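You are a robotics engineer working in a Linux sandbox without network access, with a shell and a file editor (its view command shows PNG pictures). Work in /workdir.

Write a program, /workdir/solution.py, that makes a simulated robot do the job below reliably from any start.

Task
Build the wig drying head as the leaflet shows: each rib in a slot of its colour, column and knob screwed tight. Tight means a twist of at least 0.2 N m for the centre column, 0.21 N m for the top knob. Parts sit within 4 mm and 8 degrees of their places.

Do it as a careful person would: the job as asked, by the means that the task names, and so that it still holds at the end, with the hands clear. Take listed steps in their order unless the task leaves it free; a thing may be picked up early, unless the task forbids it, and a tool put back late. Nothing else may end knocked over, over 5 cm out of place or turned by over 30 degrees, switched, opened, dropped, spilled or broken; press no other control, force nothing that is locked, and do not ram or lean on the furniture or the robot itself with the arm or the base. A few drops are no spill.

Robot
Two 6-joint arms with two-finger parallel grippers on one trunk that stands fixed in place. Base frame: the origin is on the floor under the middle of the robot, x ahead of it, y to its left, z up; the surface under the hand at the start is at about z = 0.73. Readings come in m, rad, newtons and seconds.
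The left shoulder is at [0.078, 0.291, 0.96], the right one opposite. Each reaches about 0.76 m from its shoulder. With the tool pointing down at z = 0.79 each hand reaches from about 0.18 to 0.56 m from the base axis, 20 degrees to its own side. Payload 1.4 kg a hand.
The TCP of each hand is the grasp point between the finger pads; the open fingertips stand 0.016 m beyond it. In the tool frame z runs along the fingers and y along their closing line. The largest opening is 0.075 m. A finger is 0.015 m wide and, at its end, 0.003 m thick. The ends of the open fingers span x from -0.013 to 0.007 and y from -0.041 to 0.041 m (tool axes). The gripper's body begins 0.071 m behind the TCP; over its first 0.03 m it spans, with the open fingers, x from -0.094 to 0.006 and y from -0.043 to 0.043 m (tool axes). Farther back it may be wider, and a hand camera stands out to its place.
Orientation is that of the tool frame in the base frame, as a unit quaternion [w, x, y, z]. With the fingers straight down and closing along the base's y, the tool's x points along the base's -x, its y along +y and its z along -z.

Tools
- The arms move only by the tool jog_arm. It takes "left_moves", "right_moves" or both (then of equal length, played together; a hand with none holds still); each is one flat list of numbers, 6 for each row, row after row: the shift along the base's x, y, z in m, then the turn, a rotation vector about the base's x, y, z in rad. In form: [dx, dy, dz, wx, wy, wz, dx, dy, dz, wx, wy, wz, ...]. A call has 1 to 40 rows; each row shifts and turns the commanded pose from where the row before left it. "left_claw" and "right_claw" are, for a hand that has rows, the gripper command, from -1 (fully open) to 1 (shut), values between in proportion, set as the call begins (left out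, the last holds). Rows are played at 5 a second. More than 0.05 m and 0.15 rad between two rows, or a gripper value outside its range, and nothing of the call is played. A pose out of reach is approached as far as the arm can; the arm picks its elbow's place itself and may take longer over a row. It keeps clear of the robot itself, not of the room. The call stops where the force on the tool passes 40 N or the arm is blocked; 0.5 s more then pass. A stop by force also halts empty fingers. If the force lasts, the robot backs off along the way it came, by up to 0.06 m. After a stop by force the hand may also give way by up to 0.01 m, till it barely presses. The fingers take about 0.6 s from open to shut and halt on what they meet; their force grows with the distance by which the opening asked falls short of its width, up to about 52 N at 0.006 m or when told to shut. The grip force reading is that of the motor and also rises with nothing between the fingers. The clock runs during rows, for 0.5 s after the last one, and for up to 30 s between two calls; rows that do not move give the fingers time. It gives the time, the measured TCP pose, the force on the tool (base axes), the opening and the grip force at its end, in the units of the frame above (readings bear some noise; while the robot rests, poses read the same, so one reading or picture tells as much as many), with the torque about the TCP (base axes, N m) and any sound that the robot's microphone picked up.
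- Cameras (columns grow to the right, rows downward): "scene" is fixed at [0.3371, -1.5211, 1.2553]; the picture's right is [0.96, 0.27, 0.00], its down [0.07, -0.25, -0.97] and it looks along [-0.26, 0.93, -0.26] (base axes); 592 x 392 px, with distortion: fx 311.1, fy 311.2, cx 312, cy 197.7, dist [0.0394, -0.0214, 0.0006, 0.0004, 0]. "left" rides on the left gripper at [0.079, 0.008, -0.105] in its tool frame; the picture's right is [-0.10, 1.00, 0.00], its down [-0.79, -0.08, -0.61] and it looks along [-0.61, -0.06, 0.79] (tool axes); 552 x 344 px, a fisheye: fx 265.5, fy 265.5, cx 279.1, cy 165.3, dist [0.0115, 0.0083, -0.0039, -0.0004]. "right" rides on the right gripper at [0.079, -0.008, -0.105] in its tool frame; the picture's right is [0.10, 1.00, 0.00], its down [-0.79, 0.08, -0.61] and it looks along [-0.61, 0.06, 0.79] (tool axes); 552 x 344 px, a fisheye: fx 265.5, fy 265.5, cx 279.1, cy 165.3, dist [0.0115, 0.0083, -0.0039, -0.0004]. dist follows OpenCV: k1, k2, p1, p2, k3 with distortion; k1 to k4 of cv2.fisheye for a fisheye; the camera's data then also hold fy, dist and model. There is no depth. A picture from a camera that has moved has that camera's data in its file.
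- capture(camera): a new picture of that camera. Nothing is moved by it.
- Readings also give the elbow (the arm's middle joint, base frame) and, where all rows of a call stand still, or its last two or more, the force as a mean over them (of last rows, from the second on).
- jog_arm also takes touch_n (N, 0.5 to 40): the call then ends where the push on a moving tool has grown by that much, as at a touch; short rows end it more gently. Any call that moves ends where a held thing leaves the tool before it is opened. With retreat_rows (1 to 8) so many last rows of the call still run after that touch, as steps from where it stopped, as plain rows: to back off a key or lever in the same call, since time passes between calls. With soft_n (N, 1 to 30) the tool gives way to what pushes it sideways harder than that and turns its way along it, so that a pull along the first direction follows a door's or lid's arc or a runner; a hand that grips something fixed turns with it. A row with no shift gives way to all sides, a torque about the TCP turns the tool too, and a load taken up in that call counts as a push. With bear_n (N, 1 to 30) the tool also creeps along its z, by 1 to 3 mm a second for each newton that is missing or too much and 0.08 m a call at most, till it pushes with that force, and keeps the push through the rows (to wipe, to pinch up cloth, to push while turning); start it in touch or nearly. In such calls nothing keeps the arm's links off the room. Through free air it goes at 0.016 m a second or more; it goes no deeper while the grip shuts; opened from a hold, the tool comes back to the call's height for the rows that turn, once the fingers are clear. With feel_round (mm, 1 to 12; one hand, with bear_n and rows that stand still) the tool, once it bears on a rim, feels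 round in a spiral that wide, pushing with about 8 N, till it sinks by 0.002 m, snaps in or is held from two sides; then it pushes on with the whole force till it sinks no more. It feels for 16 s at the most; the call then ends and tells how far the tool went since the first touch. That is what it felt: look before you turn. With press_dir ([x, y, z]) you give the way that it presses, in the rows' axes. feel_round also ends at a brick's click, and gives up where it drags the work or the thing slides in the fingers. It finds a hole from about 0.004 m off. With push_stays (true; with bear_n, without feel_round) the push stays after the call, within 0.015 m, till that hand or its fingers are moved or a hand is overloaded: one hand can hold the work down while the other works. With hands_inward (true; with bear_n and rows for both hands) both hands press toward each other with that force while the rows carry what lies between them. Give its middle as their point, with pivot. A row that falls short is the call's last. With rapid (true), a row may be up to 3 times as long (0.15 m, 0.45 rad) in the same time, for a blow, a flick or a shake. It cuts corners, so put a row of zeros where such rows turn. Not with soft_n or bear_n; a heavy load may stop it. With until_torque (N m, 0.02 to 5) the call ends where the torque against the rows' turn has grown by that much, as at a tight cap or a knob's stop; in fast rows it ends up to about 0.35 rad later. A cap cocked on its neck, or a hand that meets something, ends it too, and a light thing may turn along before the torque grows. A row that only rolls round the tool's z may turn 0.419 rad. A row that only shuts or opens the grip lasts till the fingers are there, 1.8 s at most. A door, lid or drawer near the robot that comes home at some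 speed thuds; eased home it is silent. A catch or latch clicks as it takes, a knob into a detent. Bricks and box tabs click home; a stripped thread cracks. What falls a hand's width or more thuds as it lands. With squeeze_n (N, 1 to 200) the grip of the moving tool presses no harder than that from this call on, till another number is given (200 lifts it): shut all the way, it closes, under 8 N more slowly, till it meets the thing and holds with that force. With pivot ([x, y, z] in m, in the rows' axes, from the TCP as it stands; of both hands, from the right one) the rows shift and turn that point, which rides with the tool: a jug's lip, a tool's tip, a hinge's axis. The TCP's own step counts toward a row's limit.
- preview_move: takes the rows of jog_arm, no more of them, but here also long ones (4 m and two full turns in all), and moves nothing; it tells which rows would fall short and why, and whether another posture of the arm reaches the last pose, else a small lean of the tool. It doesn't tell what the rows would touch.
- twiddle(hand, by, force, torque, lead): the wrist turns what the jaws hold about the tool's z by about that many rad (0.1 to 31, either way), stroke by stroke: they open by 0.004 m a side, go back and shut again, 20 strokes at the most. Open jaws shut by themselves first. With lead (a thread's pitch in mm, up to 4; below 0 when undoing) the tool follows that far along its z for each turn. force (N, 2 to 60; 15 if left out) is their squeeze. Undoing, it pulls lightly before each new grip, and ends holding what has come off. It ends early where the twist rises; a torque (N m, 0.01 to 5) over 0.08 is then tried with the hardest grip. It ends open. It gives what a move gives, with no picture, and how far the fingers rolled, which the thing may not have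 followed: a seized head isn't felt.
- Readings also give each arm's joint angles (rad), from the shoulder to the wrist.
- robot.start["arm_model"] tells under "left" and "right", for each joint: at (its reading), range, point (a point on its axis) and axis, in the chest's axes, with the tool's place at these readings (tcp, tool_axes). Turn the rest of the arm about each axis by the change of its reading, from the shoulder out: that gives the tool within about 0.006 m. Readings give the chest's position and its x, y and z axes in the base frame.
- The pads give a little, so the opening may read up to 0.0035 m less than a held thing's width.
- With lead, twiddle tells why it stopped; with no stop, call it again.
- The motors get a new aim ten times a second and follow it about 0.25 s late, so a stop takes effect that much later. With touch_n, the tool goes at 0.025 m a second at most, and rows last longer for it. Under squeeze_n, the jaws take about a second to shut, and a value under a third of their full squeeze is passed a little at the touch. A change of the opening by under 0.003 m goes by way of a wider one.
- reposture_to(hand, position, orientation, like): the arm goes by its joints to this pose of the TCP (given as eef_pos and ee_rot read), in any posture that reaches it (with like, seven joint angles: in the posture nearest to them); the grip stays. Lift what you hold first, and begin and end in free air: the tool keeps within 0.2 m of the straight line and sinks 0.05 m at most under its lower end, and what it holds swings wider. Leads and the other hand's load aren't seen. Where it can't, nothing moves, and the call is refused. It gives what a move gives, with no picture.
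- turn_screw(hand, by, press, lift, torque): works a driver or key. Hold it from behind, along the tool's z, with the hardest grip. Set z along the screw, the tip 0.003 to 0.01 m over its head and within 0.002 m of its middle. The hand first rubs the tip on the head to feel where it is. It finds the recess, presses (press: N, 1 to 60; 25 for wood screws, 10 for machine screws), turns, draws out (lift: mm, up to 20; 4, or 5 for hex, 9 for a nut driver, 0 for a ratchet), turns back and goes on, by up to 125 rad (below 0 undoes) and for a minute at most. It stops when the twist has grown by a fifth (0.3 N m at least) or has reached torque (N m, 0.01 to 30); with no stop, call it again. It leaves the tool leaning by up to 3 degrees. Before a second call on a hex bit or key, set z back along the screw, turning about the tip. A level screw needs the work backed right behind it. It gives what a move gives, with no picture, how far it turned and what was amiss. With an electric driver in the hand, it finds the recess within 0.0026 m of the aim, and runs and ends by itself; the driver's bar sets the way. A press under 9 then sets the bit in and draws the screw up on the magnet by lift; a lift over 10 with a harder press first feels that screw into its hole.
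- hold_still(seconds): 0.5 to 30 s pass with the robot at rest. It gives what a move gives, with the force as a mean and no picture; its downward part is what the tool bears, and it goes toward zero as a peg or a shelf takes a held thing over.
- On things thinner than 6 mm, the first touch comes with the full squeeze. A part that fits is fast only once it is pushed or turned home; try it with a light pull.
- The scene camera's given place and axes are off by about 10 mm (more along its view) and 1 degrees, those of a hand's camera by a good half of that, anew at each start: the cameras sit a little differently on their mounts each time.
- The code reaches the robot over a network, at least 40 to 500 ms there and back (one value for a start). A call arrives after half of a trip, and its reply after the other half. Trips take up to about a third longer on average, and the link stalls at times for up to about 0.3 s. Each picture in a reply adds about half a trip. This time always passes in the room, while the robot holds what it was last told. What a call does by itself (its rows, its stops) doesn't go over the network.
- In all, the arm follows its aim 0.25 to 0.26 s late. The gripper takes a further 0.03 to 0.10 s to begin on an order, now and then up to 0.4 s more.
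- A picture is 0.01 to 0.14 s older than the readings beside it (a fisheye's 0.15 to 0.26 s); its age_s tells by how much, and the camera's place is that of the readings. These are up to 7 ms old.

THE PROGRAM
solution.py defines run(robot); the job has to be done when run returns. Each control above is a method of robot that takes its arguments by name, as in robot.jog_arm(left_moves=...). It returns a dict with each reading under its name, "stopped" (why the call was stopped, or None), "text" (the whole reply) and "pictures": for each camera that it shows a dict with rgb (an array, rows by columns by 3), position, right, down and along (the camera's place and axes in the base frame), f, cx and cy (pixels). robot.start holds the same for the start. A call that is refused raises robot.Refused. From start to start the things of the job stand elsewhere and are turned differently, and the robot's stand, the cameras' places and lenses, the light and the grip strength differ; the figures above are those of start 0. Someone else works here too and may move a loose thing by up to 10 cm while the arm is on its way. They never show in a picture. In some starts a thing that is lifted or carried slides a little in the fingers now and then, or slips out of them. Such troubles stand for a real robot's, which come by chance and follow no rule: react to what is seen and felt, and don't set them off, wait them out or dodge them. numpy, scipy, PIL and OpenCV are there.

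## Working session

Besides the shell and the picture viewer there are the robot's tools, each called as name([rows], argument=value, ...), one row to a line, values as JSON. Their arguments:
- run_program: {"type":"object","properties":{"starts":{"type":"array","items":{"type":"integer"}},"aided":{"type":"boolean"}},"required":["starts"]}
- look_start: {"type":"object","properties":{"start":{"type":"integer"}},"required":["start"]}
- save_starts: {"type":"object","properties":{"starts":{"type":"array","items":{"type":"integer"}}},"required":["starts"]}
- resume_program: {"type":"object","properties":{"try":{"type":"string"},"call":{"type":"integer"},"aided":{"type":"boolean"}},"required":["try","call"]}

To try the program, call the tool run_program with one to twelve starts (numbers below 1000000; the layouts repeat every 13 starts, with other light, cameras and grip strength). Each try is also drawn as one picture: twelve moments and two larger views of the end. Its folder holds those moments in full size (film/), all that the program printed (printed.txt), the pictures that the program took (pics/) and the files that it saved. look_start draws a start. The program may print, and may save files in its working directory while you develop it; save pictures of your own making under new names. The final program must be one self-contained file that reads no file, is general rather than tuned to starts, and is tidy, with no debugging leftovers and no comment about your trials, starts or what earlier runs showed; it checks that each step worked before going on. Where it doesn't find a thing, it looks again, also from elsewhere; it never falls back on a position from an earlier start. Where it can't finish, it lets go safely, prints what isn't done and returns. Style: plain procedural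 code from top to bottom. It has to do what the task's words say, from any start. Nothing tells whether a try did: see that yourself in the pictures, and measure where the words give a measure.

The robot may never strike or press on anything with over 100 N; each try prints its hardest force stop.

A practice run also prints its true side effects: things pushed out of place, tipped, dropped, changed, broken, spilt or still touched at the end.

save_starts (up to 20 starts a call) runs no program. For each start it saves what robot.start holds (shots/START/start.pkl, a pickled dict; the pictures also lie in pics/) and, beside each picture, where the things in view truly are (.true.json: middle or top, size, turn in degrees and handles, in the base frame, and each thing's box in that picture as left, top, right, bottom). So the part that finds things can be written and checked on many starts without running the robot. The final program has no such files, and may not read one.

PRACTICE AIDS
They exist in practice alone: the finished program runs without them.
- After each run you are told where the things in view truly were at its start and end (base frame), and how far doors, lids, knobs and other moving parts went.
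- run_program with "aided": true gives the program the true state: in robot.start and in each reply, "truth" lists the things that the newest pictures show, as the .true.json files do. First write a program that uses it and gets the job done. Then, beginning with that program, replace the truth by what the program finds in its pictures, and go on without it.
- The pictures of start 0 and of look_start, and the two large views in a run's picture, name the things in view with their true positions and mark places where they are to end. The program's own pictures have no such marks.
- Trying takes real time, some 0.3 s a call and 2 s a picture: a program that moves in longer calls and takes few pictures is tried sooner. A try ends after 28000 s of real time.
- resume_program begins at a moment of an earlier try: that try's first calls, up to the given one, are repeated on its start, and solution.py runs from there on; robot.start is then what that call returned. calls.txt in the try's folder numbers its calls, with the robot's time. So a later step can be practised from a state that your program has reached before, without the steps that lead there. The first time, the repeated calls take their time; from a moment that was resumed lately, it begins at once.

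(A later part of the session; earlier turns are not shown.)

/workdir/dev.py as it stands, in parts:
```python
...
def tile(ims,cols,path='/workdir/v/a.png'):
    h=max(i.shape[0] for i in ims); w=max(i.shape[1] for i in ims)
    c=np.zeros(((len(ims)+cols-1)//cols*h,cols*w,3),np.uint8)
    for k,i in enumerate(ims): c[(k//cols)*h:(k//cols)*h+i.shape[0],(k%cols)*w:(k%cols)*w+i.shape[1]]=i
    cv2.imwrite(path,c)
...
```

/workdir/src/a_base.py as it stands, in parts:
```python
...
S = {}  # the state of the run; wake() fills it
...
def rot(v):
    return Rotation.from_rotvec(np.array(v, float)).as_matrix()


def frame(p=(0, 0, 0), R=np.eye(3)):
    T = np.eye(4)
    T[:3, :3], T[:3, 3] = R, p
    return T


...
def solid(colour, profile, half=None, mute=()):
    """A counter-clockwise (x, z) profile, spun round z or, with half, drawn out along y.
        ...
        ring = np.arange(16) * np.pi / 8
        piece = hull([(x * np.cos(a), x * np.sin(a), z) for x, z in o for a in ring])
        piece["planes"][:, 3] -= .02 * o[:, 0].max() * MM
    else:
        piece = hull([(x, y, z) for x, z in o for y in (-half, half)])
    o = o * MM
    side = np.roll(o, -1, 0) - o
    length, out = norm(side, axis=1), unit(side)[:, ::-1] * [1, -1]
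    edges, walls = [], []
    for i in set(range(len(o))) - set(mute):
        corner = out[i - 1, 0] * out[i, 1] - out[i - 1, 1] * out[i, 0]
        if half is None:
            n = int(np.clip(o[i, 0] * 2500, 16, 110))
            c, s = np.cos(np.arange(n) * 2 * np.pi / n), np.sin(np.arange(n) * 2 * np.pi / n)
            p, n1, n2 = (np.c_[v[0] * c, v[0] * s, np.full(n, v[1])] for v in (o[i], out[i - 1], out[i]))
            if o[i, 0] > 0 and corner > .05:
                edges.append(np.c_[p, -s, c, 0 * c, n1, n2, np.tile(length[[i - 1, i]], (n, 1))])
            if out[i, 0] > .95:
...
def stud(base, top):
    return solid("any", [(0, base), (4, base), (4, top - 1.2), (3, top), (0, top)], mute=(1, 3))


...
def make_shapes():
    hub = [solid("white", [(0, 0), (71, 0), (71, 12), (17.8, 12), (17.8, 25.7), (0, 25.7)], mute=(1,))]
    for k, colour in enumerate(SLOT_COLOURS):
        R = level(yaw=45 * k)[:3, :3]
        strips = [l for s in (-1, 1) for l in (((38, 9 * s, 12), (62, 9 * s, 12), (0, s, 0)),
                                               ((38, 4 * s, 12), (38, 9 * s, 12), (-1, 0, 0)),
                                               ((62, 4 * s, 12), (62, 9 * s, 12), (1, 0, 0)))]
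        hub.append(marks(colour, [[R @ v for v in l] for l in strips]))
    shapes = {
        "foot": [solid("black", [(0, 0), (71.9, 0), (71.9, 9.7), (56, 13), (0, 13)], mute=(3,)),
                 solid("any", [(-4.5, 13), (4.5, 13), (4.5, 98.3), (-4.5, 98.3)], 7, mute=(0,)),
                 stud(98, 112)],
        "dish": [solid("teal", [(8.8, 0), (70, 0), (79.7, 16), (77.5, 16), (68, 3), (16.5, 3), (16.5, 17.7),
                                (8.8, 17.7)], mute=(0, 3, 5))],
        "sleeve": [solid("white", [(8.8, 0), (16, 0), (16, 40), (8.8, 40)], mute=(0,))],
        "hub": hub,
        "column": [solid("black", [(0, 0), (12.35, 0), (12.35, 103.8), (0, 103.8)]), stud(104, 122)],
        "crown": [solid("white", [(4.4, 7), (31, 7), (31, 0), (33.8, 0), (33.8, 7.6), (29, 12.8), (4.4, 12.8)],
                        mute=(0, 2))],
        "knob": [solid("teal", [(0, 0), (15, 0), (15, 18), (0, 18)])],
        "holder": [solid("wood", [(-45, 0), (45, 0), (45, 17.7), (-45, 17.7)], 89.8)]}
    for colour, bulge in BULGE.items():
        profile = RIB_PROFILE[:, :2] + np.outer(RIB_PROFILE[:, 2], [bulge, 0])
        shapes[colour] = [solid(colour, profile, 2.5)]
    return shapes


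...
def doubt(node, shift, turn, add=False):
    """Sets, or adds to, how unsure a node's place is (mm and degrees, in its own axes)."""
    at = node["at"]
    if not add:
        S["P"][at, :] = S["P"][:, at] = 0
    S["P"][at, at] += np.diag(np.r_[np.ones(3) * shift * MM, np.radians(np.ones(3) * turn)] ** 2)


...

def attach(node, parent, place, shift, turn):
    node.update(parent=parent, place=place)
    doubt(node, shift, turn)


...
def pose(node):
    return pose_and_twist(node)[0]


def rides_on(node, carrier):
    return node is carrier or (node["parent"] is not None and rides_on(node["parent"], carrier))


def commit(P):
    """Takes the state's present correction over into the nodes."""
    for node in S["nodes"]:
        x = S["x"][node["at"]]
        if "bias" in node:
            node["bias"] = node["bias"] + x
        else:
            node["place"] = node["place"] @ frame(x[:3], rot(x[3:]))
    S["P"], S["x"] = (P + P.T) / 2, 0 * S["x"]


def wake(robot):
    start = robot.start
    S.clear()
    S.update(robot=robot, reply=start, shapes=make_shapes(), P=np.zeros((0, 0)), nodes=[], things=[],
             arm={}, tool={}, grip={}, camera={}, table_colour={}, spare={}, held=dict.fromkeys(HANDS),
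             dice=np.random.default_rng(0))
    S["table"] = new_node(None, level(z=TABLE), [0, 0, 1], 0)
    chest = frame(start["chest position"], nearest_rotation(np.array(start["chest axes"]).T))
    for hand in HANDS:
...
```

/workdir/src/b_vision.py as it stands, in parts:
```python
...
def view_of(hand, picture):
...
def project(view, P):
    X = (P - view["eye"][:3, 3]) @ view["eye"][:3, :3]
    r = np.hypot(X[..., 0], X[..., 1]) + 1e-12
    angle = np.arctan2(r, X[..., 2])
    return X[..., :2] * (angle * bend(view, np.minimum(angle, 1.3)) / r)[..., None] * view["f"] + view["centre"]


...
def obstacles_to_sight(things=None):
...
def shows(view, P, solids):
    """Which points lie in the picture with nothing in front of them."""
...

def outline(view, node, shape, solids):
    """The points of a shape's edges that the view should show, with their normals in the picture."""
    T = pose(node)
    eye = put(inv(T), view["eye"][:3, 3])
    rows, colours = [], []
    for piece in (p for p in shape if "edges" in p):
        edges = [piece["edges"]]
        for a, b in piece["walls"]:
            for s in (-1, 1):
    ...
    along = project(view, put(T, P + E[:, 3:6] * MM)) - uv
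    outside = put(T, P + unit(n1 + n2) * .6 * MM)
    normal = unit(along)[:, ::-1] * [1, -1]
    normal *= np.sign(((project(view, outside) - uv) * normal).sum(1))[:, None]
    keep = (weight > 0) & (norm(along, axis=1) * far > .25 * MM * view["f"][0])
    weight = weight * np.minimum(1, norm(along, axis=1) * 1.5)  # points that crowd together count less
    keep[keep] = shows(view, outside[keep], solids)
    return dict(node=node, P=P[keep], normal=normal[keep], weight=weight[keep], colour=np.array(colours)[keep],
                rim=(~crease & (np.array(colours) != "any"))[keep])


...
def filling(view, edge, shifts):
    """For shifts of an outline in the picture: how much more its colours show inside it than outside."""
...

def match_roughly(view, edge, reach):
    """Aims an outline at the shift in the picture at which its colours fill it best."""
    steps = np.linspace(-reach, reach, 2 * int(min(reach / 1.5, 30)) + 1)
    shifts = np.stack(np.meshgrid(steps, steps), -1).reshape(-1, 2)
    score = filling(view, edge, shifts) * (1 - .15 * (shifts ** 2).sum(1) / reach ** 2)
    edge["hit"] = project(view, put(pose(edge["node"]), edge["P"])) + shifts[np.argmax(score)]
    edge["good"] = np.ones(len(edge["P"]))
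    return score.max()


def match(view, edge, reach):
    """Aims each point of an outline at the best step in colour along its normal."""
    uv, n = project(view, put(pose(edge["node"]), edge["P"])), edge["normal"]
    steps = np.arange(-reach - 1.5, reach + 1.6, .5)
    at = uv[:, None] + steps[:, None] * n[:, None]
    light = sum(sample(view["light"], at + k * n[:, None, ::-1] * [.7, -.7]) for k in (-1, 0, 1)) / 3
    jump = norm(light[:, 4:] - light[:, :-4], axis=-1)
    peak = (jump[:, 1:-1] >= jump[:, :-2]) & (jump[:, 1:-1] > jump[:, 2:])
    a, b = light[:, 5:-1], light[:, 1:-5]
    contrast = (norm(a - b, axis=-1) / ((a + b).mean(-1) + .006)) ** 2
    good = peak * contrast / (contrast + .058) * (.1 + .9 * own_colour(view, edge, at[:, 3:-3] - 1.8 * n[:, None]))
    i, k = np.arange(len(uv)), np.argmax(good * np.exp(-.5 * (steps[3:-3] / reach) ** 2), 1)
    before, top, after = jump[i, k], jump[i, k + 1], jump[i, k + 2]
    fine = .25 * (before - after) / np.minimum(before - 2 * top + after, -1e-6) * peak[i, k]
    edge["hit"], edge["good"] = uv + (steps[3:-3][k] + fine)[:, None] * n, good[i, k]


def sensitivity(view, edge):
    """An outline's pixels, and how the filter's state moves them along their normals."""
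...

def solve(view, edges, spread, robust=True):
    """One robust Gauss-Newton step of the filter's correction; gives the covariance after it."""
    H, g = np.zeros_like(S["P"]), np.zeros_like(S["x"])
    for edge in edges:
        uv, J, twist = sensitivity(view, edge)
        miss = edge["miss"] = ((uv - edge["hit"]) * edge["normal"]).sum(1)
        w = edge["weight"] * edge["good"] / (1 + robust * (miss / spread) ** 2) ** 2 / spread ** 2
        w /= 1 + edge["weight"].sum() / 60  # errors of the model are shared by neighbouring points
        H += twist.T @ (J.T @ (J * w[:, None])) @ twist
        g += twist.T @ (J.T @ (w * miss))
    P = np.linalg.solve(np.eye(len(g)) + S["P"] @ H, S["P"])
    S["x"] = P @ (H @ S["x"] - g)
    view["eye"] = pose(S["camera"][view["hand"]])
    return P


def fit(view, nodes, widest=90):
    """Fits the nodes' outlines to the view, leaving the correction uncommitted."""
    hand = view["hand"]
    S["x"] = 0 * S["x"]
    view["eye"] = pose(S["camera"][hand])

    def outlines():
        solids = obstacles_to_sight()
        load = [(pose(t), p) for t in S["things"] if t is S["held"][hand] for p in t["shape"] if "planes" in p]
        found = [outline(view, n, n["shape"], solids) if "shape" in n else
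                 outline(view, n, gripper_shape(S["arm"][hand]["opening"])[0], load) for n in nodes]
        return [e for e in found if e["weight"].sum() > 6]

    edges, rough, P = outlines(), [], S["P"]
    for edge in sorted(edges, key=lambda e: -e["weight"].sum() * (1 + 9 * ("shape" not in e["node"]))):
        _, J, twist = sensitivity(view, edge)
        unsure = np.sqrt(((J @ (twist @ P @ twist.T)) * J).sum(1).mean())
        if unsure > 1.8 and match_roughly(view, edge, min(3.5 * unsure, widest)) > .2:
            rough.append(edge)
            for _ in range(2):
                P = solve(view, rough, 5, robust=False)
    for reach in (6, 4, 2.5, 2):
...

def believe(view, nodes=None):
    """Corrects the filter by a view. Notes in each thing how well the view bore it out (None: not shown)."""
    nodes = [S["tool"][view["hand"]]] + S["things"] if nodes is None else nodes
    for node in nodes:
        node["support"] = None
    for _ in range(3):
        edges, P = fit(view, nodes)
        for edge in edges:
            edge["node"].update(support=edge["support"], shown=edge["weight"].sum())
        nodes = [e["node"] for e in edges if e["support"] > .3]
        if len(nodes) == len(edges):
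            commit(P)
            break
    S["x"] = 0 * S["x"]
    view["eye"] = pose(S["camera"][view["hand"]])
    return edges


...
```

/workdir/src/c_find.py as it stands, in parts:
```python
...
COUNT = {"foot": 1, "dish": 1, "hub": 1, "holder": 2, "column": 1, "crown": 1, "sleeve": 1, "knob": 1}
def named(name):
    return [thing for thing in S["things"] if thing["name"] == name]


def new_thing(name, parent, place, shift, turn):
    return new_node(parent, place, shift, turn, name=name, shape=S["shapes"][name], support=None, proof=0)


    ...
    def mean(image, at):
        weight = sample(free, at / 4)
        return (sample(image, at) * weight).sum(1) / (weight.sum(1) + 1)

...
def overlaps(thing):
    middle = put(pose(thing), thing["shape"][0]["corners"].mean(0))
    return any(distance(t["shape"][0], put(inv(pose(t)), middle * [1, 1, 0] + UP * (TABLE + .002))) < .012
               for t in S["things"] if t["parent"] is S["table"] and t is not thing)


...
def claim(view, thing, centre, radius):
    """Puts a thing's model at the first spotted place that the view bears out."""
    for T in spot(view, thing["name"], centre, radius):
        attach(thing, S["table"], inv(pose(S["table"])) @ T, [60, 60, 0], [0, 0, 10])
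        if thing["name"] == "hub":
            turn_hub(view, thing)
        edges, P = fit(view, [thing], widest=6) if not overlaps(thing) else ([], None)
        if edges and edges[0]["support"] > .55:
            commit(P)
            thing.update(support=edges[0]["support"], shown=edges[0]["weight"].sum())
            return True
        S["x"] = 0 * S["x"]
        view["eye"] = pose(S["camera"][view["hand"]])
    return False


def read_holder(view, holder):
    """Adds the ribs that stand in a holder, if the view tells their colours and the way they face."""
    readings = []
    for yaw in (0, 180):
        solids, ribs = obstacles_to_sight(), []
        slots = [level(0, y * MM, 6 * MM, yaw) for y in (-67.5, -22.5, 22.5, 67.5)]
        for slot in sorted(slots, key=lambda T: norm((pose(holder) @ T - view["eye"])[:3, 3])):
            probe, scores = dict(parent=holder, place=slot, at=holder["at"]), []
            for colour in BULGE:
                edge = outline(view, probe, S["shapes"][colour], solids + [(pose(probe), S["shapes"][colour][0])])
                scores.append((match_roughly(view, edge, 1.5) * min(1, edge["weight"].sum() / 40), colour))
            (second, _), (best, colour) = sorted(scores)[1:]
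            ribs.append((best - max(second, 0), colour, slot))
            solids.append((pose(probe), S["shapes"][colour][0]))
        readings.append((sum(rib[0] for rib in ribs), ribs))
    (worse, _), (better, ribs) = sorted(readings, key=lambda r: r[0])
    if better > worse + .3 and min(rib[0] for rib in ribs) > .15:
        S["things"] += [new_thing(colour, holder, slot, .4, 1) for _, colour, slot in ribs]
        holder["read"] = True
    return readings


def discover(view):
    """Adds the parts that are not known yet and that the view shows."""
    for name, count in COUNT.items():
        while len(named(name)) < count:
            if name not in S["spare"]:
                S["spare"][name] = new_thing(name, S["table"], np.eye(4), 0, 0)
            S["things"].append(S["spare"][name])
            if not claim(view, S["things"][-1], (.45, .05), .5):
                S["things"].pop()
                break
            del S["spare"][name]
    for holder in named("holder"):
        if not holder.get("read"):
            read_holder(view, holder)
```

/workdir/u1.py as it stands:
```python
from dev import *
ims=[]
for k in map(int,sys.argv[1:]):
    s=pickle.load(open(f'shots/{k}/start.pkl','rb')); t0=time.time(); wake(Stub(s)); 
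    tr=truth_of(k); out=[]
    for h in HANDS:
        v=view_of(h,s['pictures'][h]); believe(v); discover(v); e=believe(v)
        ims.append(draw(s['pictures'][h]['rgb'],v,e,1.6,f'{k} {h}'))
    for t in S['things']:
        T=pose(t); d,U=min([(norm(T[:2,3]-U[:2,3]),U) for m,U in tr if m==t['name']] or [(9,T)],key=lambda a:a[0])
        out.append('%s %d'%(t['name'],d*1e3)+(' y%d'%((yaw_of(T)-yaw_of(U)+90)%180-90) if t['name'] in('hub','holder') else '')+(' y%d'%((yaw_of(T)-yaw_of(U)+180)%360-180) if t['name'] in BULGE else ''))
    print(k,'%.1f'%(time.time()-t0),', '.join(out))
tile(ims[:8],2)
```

View /workdir/v/a.png

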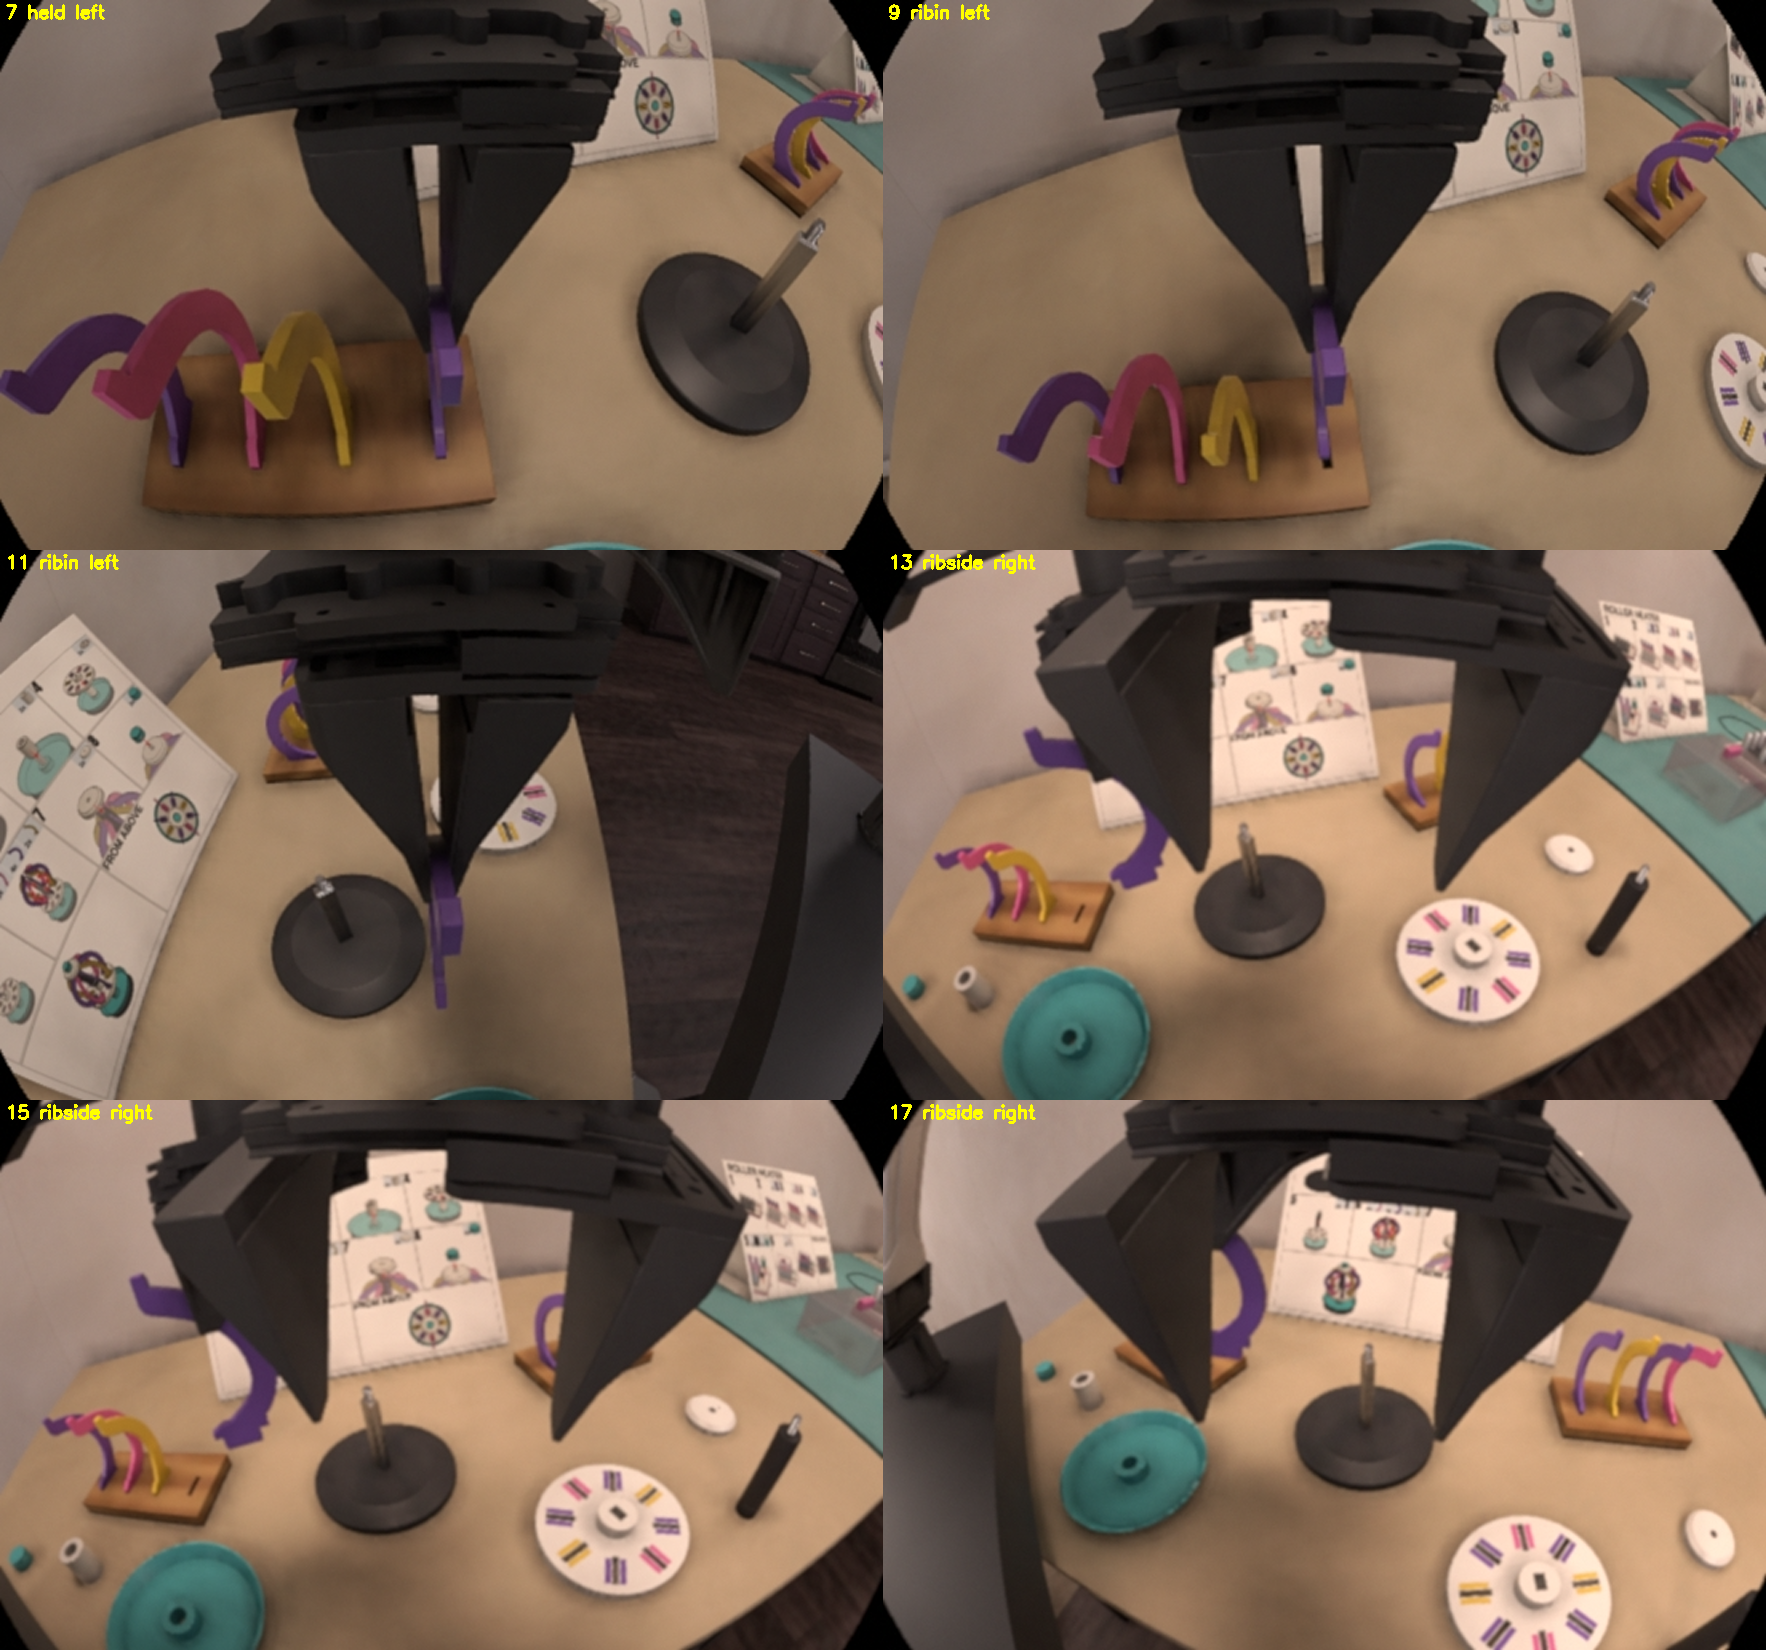

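```bash
cd /workdir; python3 - <<'E'
s=open('src/b_vision.py').read()
old=s[s.index('def match_roughly('):s.index('def match(')]
new='''def match_roughly(view, edge, reach):
    """Aims an outline's middle at the shift in the picture at which its colours fill it best."""
    steps = np.linspace(-reach, reach, 2 * int(np.clip(reach / 1.5, 1, 30)) + 1)
    shifts = np.stack(np.meshgrid(steps, steps), -1).reshape(-1, 2)
    score = filling(view, edge, shifts) * (1 - .15 * (shifts ** 2).sum(1) / reach ** 2)
    P = np.tile(edge["P"].mean(0), (2, 1))
    return dict(node=edge["node"], P=P, normal=np.eye(2), weight=np.ones(2), good=1, score=score.max(),
                hit=project(view, put(pose(edge["node"]), P)) + shifts[np.argmax(score)])


'''
s=s.replace(old,new)
old=s[s.index('    edges, rough, P = outlines()'):s.index('def believe(')]
new='''    def unsure(edge):
        _, J, twist = sensitivity(view, edge)
        return np.sqrt(((J @ (twist @ P @ twist.T)) * J).sum(1).mean())

    edges, rough, P = outlines(), [], S["P"]
    for edge in sorted(edges, key=lambda e: ("shape" in e["node"], -e["weight"].sum())):
        if unsure(edge) > 2.2:
            middle = match_roughly(view, edge, min(3.5 * unsure(edge), widest))
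            rough += [middle] * int(middle["score"] > .2)
            for _ in range(2):
                P = solve(view, rough, 1.5, robust=False)
    edges = outlines() if rough else edges
    wide = [10] * int(max(map(unsure, edges), default=0) > 3)
    for reach in wide + [6, 4, 2.5, 2]:
        if reach == 2.5:
            edges = outlines()
        for edge in edges:
            match(view, edge, reach)
        for _ in range(2):
            P = solve(view, edges, max(.6, .4 * reach - .3))
    for edge in edges:
        rim = edge["weight"] * edge["rim"] + 1e-9
        edge["support"] = np.average(np.minimum(edge["good"] * 2, 1) * (np.abs(edge["miss"]) < 1.2), weights=rim)
    return edges, P


'''
s=s.replace(old,new)
s=s.replace('''rim=(~crease & (np.array(colours) != "any"))[keep])''','''rim=(~crease & (np.array(colours) == colours[0]))[keep])''')
s=s.replace('''def outline(''','''def in_sight(view, thing):
    """The share of a thing that nothing else hides."""
    others = [t for t in S["things"] if not rides_on(t, thing)]
    return shows(view, put(pose(thing), thing["shape"][0]["edges"][::4, :3]) + UP * MM, obstacles_to_sight(others)).mean()


def outline(''')
open('src/b_vision.py','w').write(s)
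s=open('src/c_find.py').read()
s=s.replace('''if not overlaps(thing) else ([], None)
        if edges and edges[0]["support"] > .55:''','''if not overlaps(thing) else ([], None)
        if edges and edges[0]["support"] > (.4 if thing["name"] == "holder" else .55) and in_sight(view, thing) > .8:''')
s=s.replace('match_roughly(view, edge, 1.5) *','match_roughly(view, edge, 1.5)["score"] *')
open('src/c_find.py','w').write(s)
E
python3 u1.py 1 3 4 6 0 2 5 7 8 9 10 11 12
```

```text
1 9.3 foot 27, dish 26, holder 11 y-3, sleeve 21, column 22
3 8.7 foot 8, holder 6 y-2, sleeve 9, purple 7 y-1, yellow 5 y-2, pink 2 y-2, purple 1 y-2, hub 7 y0
4 8.4 foot 7, hub 9 y0, holder 5 y0, purple 4 y0, yellow 3 y0, pink 3 y0, purple 3 y0, crown 10
6 8.6 foot 13, dish 6, sleeve 10, knob 15
0 11.3 hub 3 y0, holder 6 y0, purple 3 y1, yellow 4 y1, pink 3 y0, purple 4 y0, dish 5
2 11.2 foot 6, dish 2, holder 5 y-1, knob 8, purple 6 y0, yellow 6 y-1, pink 7 y-1, purple 7 y0, hub 7 y-1, holder 541 y14, sleeve 4, purple 8 y0, yellow 8 y0, purple 9 y-1, pink 9 y0
5 5.2 foot 6, hub 6 y0, crown 9
7 6.8 foot 3, hub 4 y0, holder 2 y0, knob 3, crown 9
8 6.5 foot 7, hub 9 y0, holder 5 y0, knob 3, purple 4 y0, yellow 4 y0, pink 4 y0, purple 5 y0, column 12
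9 6.9 foot 6, hub 6 y0, holder 1 y-2, sleeve 5, purple 2 y-2, yellow 0 y-2, pink 2 y-2, purple 4 y-2
10 5.8 foot 5, dish 3, holder 7 y0, sleeve 2, knob 1, column 5
11 10.3 foot 2, dish 1, holder 3 y0, sleeve 2, knob 1, purple 5 y0, pink 4 y0, yellow 5 y0, purple 5 y0, column 0
12 8.7 foot 8, dish 2, holder 4 y-2, sleeve 4, knob 9, yellow 6 y-2, pink 6 y-2, purple 5 y-2, purple 8 y-1, hub 4 y0/workdir/src/b_vision.py:170: RuntimeWarning: Mean of empty slice.
  P = np.tile(edge["P"].mean(0), (2, 1))
numpy/_core/_methods.py:136: RuntimeWarning: invalid value encountered in divide
  ret = um.true_divide(
```

View /workdir/v/a.png

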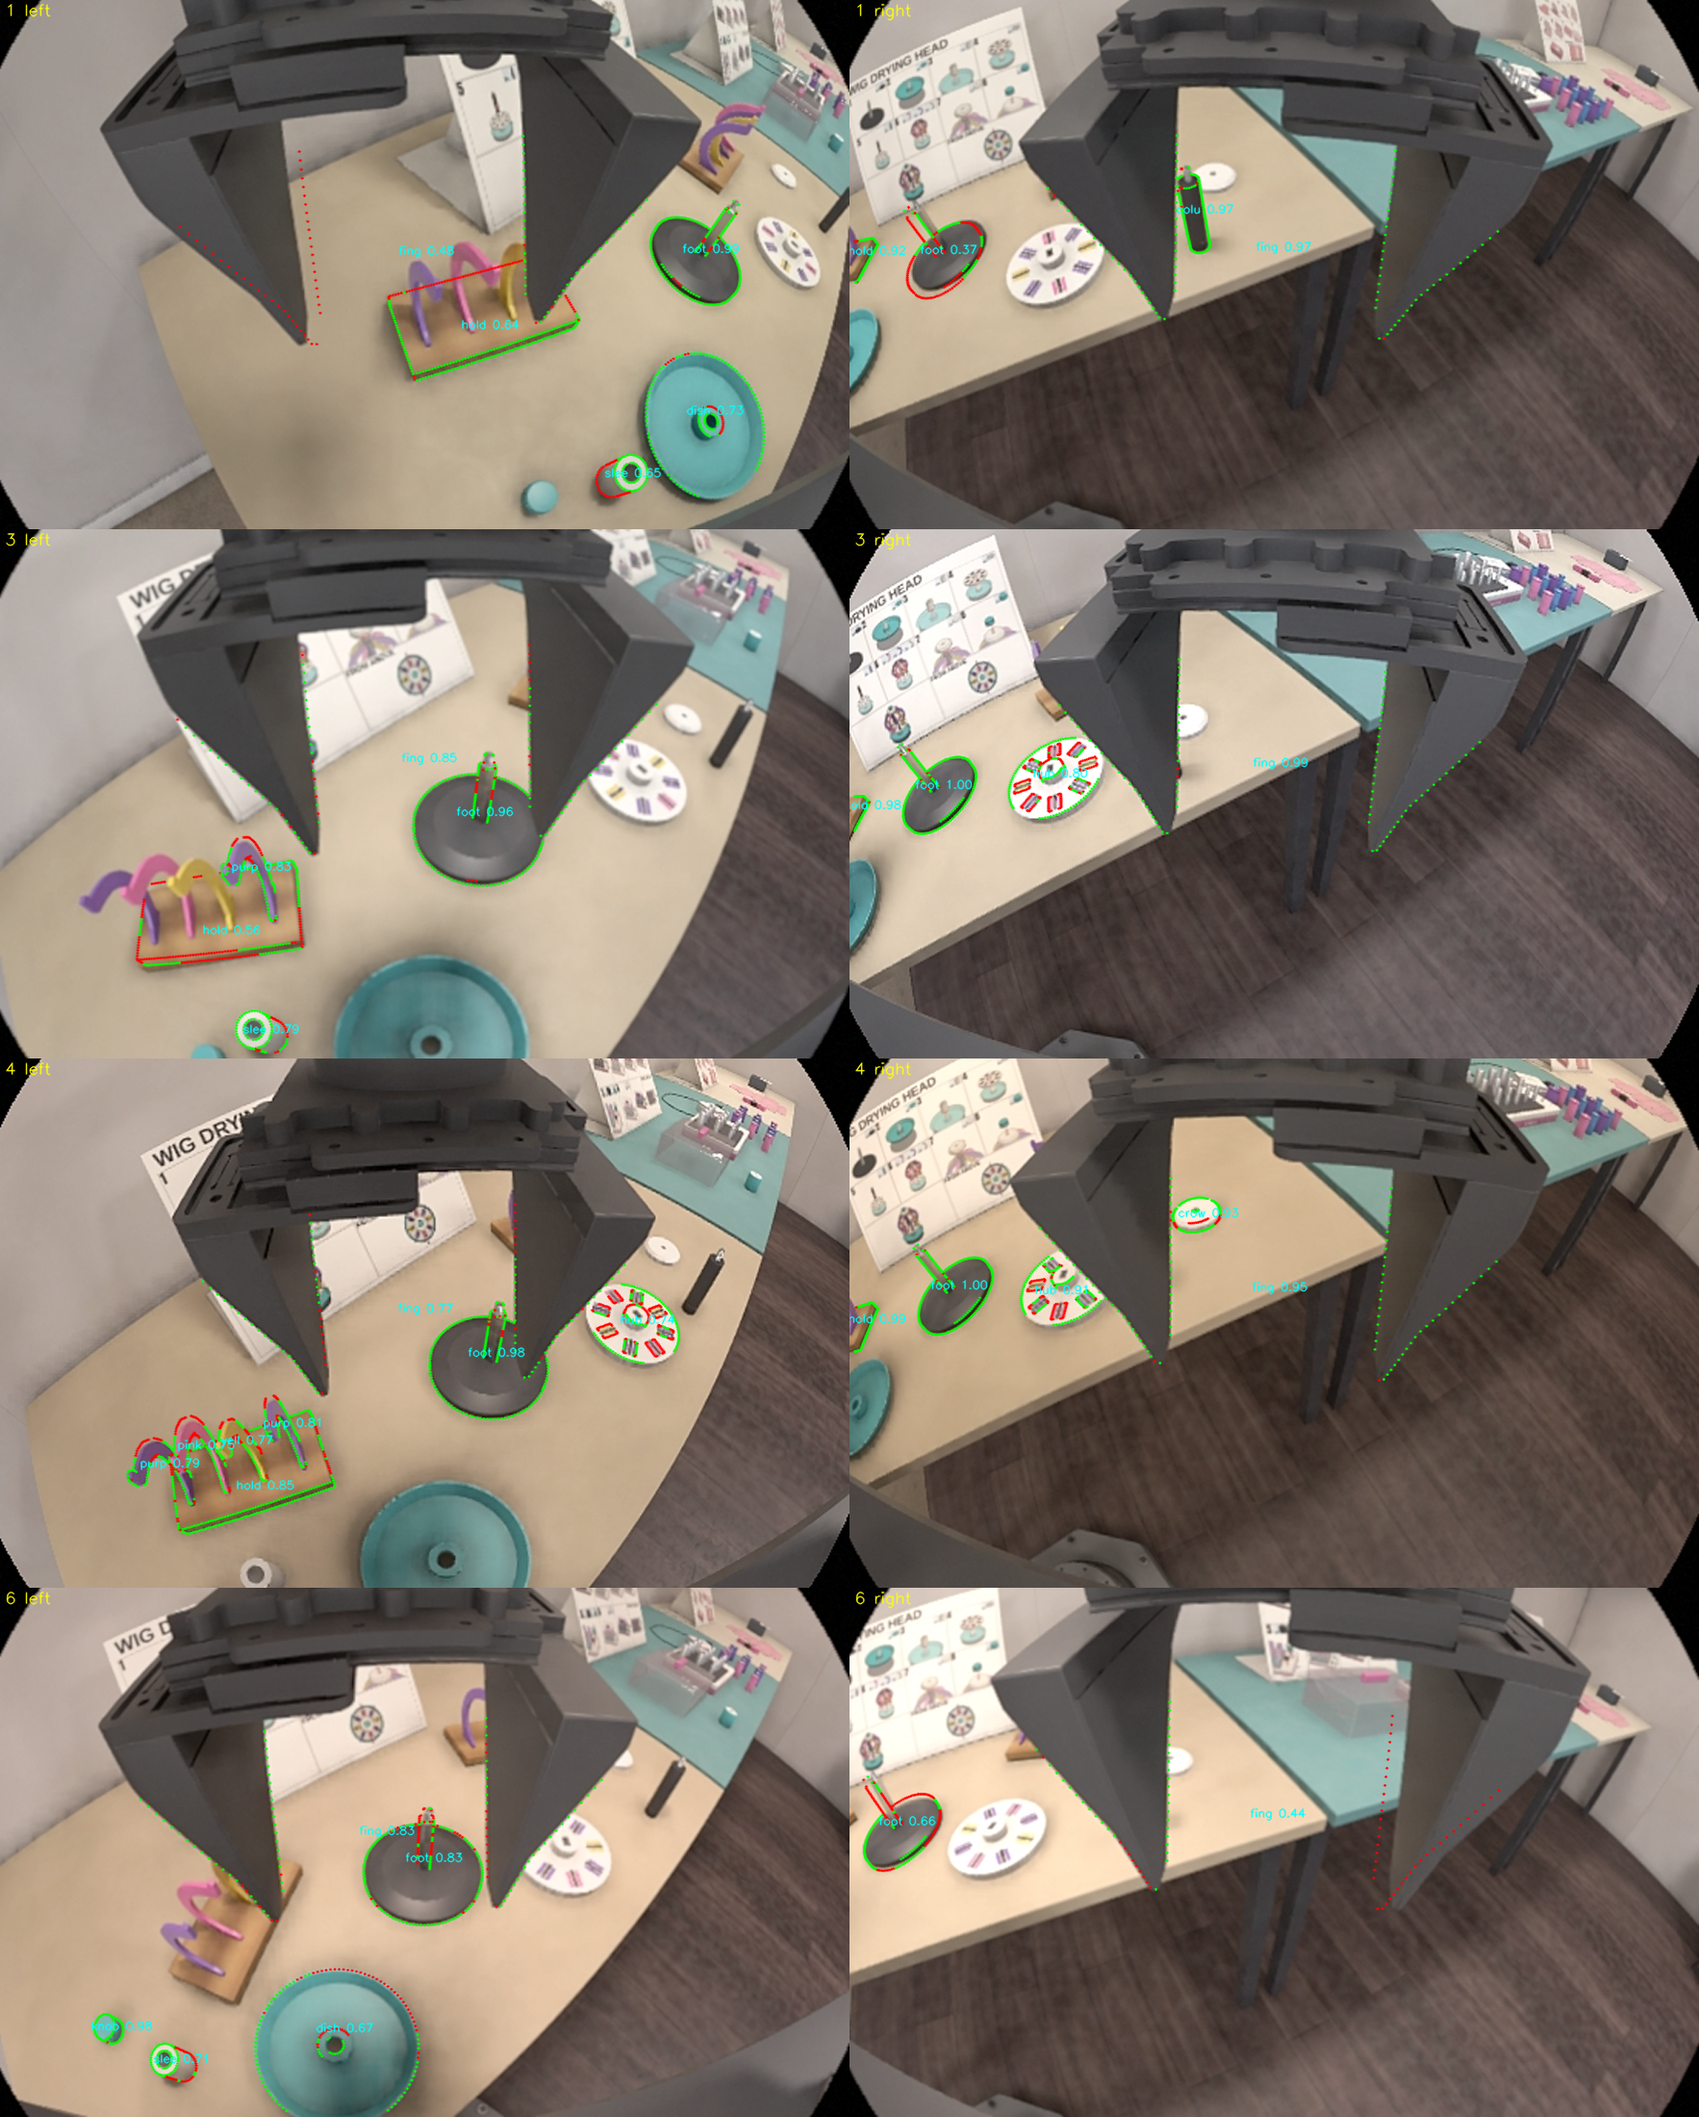

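```bash
cd /workdir; python3 - <<'E'
s=open('src/a_base.py').read()
s=s.replace('''        "foot": [solid("black", [(0, 0), (71.9, 0), (71.9, 9.7), (56, 13), (0, 13)], mute=(3,)),
                 solid("any", [(-4.5, 13), (4.5, 13), (4.5, 98.3), (-4.5, 98.3)], 7, mute=(0,)),
                 stud(98, 112)],
''','''        "foot": [solid("black", [(0, 0), (71.9, 0), (71.9, 9.7), (56, 13), (0, 13)], mute=(3,)),
                 solid("any", [(0, 13), (8.3, 13), (8.3, 98.3), (0, 98.3)], mute=range(4)), stud(98, 112)],
        "post": [solid("any", [(-4.5, 13), (4.5, 13), (4.5, 98.3), (-4.5, 98.3)], 7, mute=(0,))],
''')
s=s.replace("    edges, walls = [], []\n","    edges, walls = [np.zeros((0, 14))], []\n")
open('src/a_base.py','w').write(s)
s=open('src/b_vision.py').read()
old=s[s.index('def solve('):s.index('def fit(')]
new='''def solve(view, edges, spread, robust=True):
    """One Gauss-Newton step of the filter's correction; gives the covariance after it."""
    H, g = np.zeros_like(S["P"]), np.zeros_like(S["x"])
    for edge in edges:
        uv, J, twist = sensitivity(view, edge)
        miss = edge["miss"] = ((uv - edge["hit"]) * edge["normal"]).sum(1)
        w = edge["weight"] * edge["good"] / (1 + robust * (miss / spread) ** 2) ** 2 / spread ** 2
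        w /= 1 + edge["weight"].sum() / 60  # errors of the model are shared by neighbouring points
        weighed = J.T * w
        weighed -= np.outer(weighed.sum(1), w) / (w.sum() + 1 / .15 ** 2)  # blur may swell a whole outline
        H += twist.T @ (weighed @ J) @ twist
        g += twist.T @ (weighed @ miss)
    P = np.linalg.solve(np.eye(len(g)) + S["P"] @ H, S["P"])
    S["x"] = P @ (H @ S["x"] - g)
    view["eye"] = pose(S["camera"][view["hand"]])
    return P


'''
s=s.replace(old,new)
s=s.replace('''def fit(view, nodes, widest=90):
    """Fits the nodes' outlines to the view, leaving the correction uncommitted."""
    hand = view["hand"]
    S["x"] = 0 * S["x"]
''','''def fit(view, nodes, widest=90, guess=0):
    """Fits the nodes' outlines to the view. Gives them, the filter's correction and its covariance."""
    hand = view["hand"]
    S["x"] = 0 * S["x"] + guess
''')
old=s[s.index('    for edge in edges:\n        rim = edge["weight"]'):]
new='''    for edge in edges:
        rim = edge["weight"] * edge["rim"] + 1e-9
        edge["support"] = np.average(np.minimum(edge["good"] * 2, 1) * (np.abs(edge["miss"]) < 1.2), weights=rim)
    worth = sum(np.sum(e["weight"] * e["good"] * np.exp(-e["miss"] ** 2)) / np.sqrt(e["weight"].sum()) for e in edges)
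    result = dict(edges=edges, x=S["x"], P=P, worth=worth, view=view)
    S["x"] = 0 * S["x"]
    view["eye"] = pose(S["camera"][hand])
    return result


def accept(result):
    """Takes a fit over into the nodes, and notes in them how well the view bore them out."""
    for node in S["nodes"]:
        x = result["x"][node["at"]]
        if "bias" in node:
            node["bias"] = node["bias"] + x
        else:
            node["place"] = node["place"] @ frame(x[:3], rot(x[3:]))
    for edge in result["edges"]:
        edge["node"]["support"] = edge["support"]
    S["P"] = (result["P"] + result["P"].T) / 2
    result["view"]["eye"] = pose(S["camera"][result["view"]["hand"]])


def find_fingers(view):
    """Learns from the fingers how a hand's camera sits on its mount."""
    hand = view["hand"]
    guesses = np.zeros((5, len(S["x"])))
    guesses[:, S["camera"][hand]["at"].start + 2] = np.linspace(-.012, .012, 5)
    accept(max((fit(view, [S["tool"][hand]], guess=g) for g in guesses), key=lambda result: result["worth"]))


def believe(view, wide=False):
    """Corrects the filter by a view; where things fit badly, tries again with more doubt about them."""
    hand = view["hand"]
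    for thing in S["things"]:
        thing["support"] = None
    result = fit(view, [S["tool"][hand]] + S["things"])
    poor = [e["node"] for e in result["edges"] if e["support"] < .55 and e["weight"].sum() > 25 and "shape" in e["node"]]
    if poor or wide:
        sure = S["P"].copy()
        doubt(S["tool"][hand], 3, .6, add=True)
        for thing in S["things"] if wide else poor:
            doubt(thing, *thing["play"], add=True)
        again = fit(view, [S["tool"][hand]] + S["things"])
        if again["worth"] > result["worth"] + .8:
            result = again
        else:
            S["P"] = sure
    for edge in result["edges"]:
        edge["node"]["support"] = edge["support"]
    borne_out = [e["node"] for e in result["edges"] if e["support"] > .3]
    if len(borne_out) < len(result["edges"]):
        result = fit(view, borne_out)
    accept(result)
    return result["edges"]


def look(hand):
    view = view_of(hand, S["robot"].capture(camera=hand)["pictures"][hand])
    if S["tool"][hand].get("support") is None:
        find_fingers(view)
    for thing in S["things"]:
        if thing["parent"] is S["table"]:
            doubt(thing, [.15, .15, 0], [0, 0, .1], add=True)
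    view["edges"] = believe(view)
    return view
'''
s=s.replace(old,new)
s=s.replace('P = np.tile(edge["P"].mean(0), (2, 1))','P = np.tile(edge["P"].sum(0) / max(len(edge["P"]), 1), (2, 1))')
open('src/b_vision.py','w').write(s)

s=open('src/a_base.py').read()
s=s[:s.index('def commit(')]+s[s.index('def wake('):]
s=s.replace('''def attach(node, parent, place, shift, turn):
    node.update(parent=parent, place=place)
''','''def attach(node, parent, place, shift, turn, play=None):
    """Gives a node a new parent; play is how far it may be found to have moved there later."""
    node.update(parent=parent, place=place, play=play or ([5, 5, 0], [0, 0, 3]))
''')
open('src/a_base.py','w').write(s)

s=open('src/c_find.py').read()
s=s.replace("support=None, proof=0)","support=None, proof=[],\n                    play=(1, 3))")
old=s[s.index('        edges, P = fit(view, [thing], widest=6)'):s.index('def read_holder')]
new='''        if overlaps(thing) or in_sight(view, thing) < .6:
            continue
        result = fit(view, [thing], widest=6)
        if any(e["support"] > (.4 if thing["name"] == "holder" else .55) for e in result["edges"]):
            accept(result)
            return True
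    return False


'''
s=s.replace(old,new)
old=s[s.index('def discover'):]
new='''def discover(view):
    """Adds the parts that are not known yet and that the view shows."""
    known, before = len(S["things"]), S["P"].copy()
    for name, count in COUNT.items():
        while len(named(name)) < count:
            if name not in S["spare"]:
                S["spare"][name] = new_thing(name, S["table"], np.eye(4), 0, 0)
            S["things"].append(S["spare"][name])
            if not claim(view, S["things"][-1], (.45, .05), .5):
                S["things"].pop()
                break
            del S["spare"][name]
    for _ in range(2 * (len(S["things"]) > known)):  # once more all together, counting the view only once
        S["P"][:len(before), :] = S["P"][:, :len(before)] = 0
        S["P"][:len(before), :len(before)] = before
        for thing in S["things"][known:]:
            doubt(thing, [60, 60, 0], [0, 0, 10])
        accept(fit(view, S["things"], widest=6))
    for holder in named("holder"):
        if not holder.get("read"):
            read_holder(view, holder)
'''
s=s.replace(old,new)
open('src/c_find.py','w').write(s)
s=open('u1.py').read()
s=s.replace("believe(v); discover","find_fingers(v); believe(v); discover")
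open('u1.py','w').write(s)
E
python3 u1.py 1 3 4 6 0 2 5 7 8 9 10 11 12
```

```text
1 11.2 foot 6, dish 7, holder 7 y0, sleeve 7, knob 9, hub 5 y0, column 4
3 10.1 foot 7, dish 8, hub 3 y1, holder 11 y1, sleeve 9, purple 7 y1, yellow 8 y1, pink 9 y1, purple 10 y1, crown 10
4 11.3 foot 9, dish 9, hub 9 y0, holder 9 y0, sleeve 280, purple 6 y0, yellow 6 y0, pink 6 y0, purple 6 y0, crown 7
6 12.2 foot 14, dish 8, holder 13 y2, sleeve 13, knob 18, hub 14 y0
0 14.6 foot 3, dish 3, hub 1 y0, holder 4 y0, purple 1 y1, yellow 2 y1, pink 1 y0, purple 2 y1, crown 9
2 13.5 foot 5, dish 6, hub 7 y0, sleeve 4, knob 4, holder 533 y14, holder 24 y0, purple 4 y0, yellow 4 y0, purple 5 y0, pink 5 y0
5 11.6 foot 8, dish 6, hub 9 y0, holder 4 y0, purple 3 y0, yellow 2 y0, pink 2 y0, purple 2 y0, crown 11
7 12.7 foot 3, dish 0, hub 4 y0, holder 2 y0, sleeve 369, knob 3, column 5, crown 8
8 13.4 foot 8, dish 6, hub 9 y0, holder 5 y0, knob 2, purple 3 y0, yellow 3 y0, pink 3 y0, purple 2 y0, column 12
9 14.7 foot 6, dish 6, hub 7 y0, holder 2 y0, sleeve 6, purple 1 y-1, yellow 1 y0, pink 1 y-1, purple 1 y-1
10 17.9 foot 5, dish 1, holder 7 y0, sleeve 2, knob 3, column 4
11 19.7 foot 2, dish 1, holder 3 y0, sleeve 2, knob 1, purple 6 y0, pink 5 y0, yellow 5 y0, purple 5 y0, hub 1 y0, column 1, crown 3
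12 17.1 foot 1, dish 2, hub 2 y0, holder 4 y-1, sleeve 4, knob 6, yellow 7 y-1, pink 7 y-1, purple 6 y-1, purple 8 y0
```

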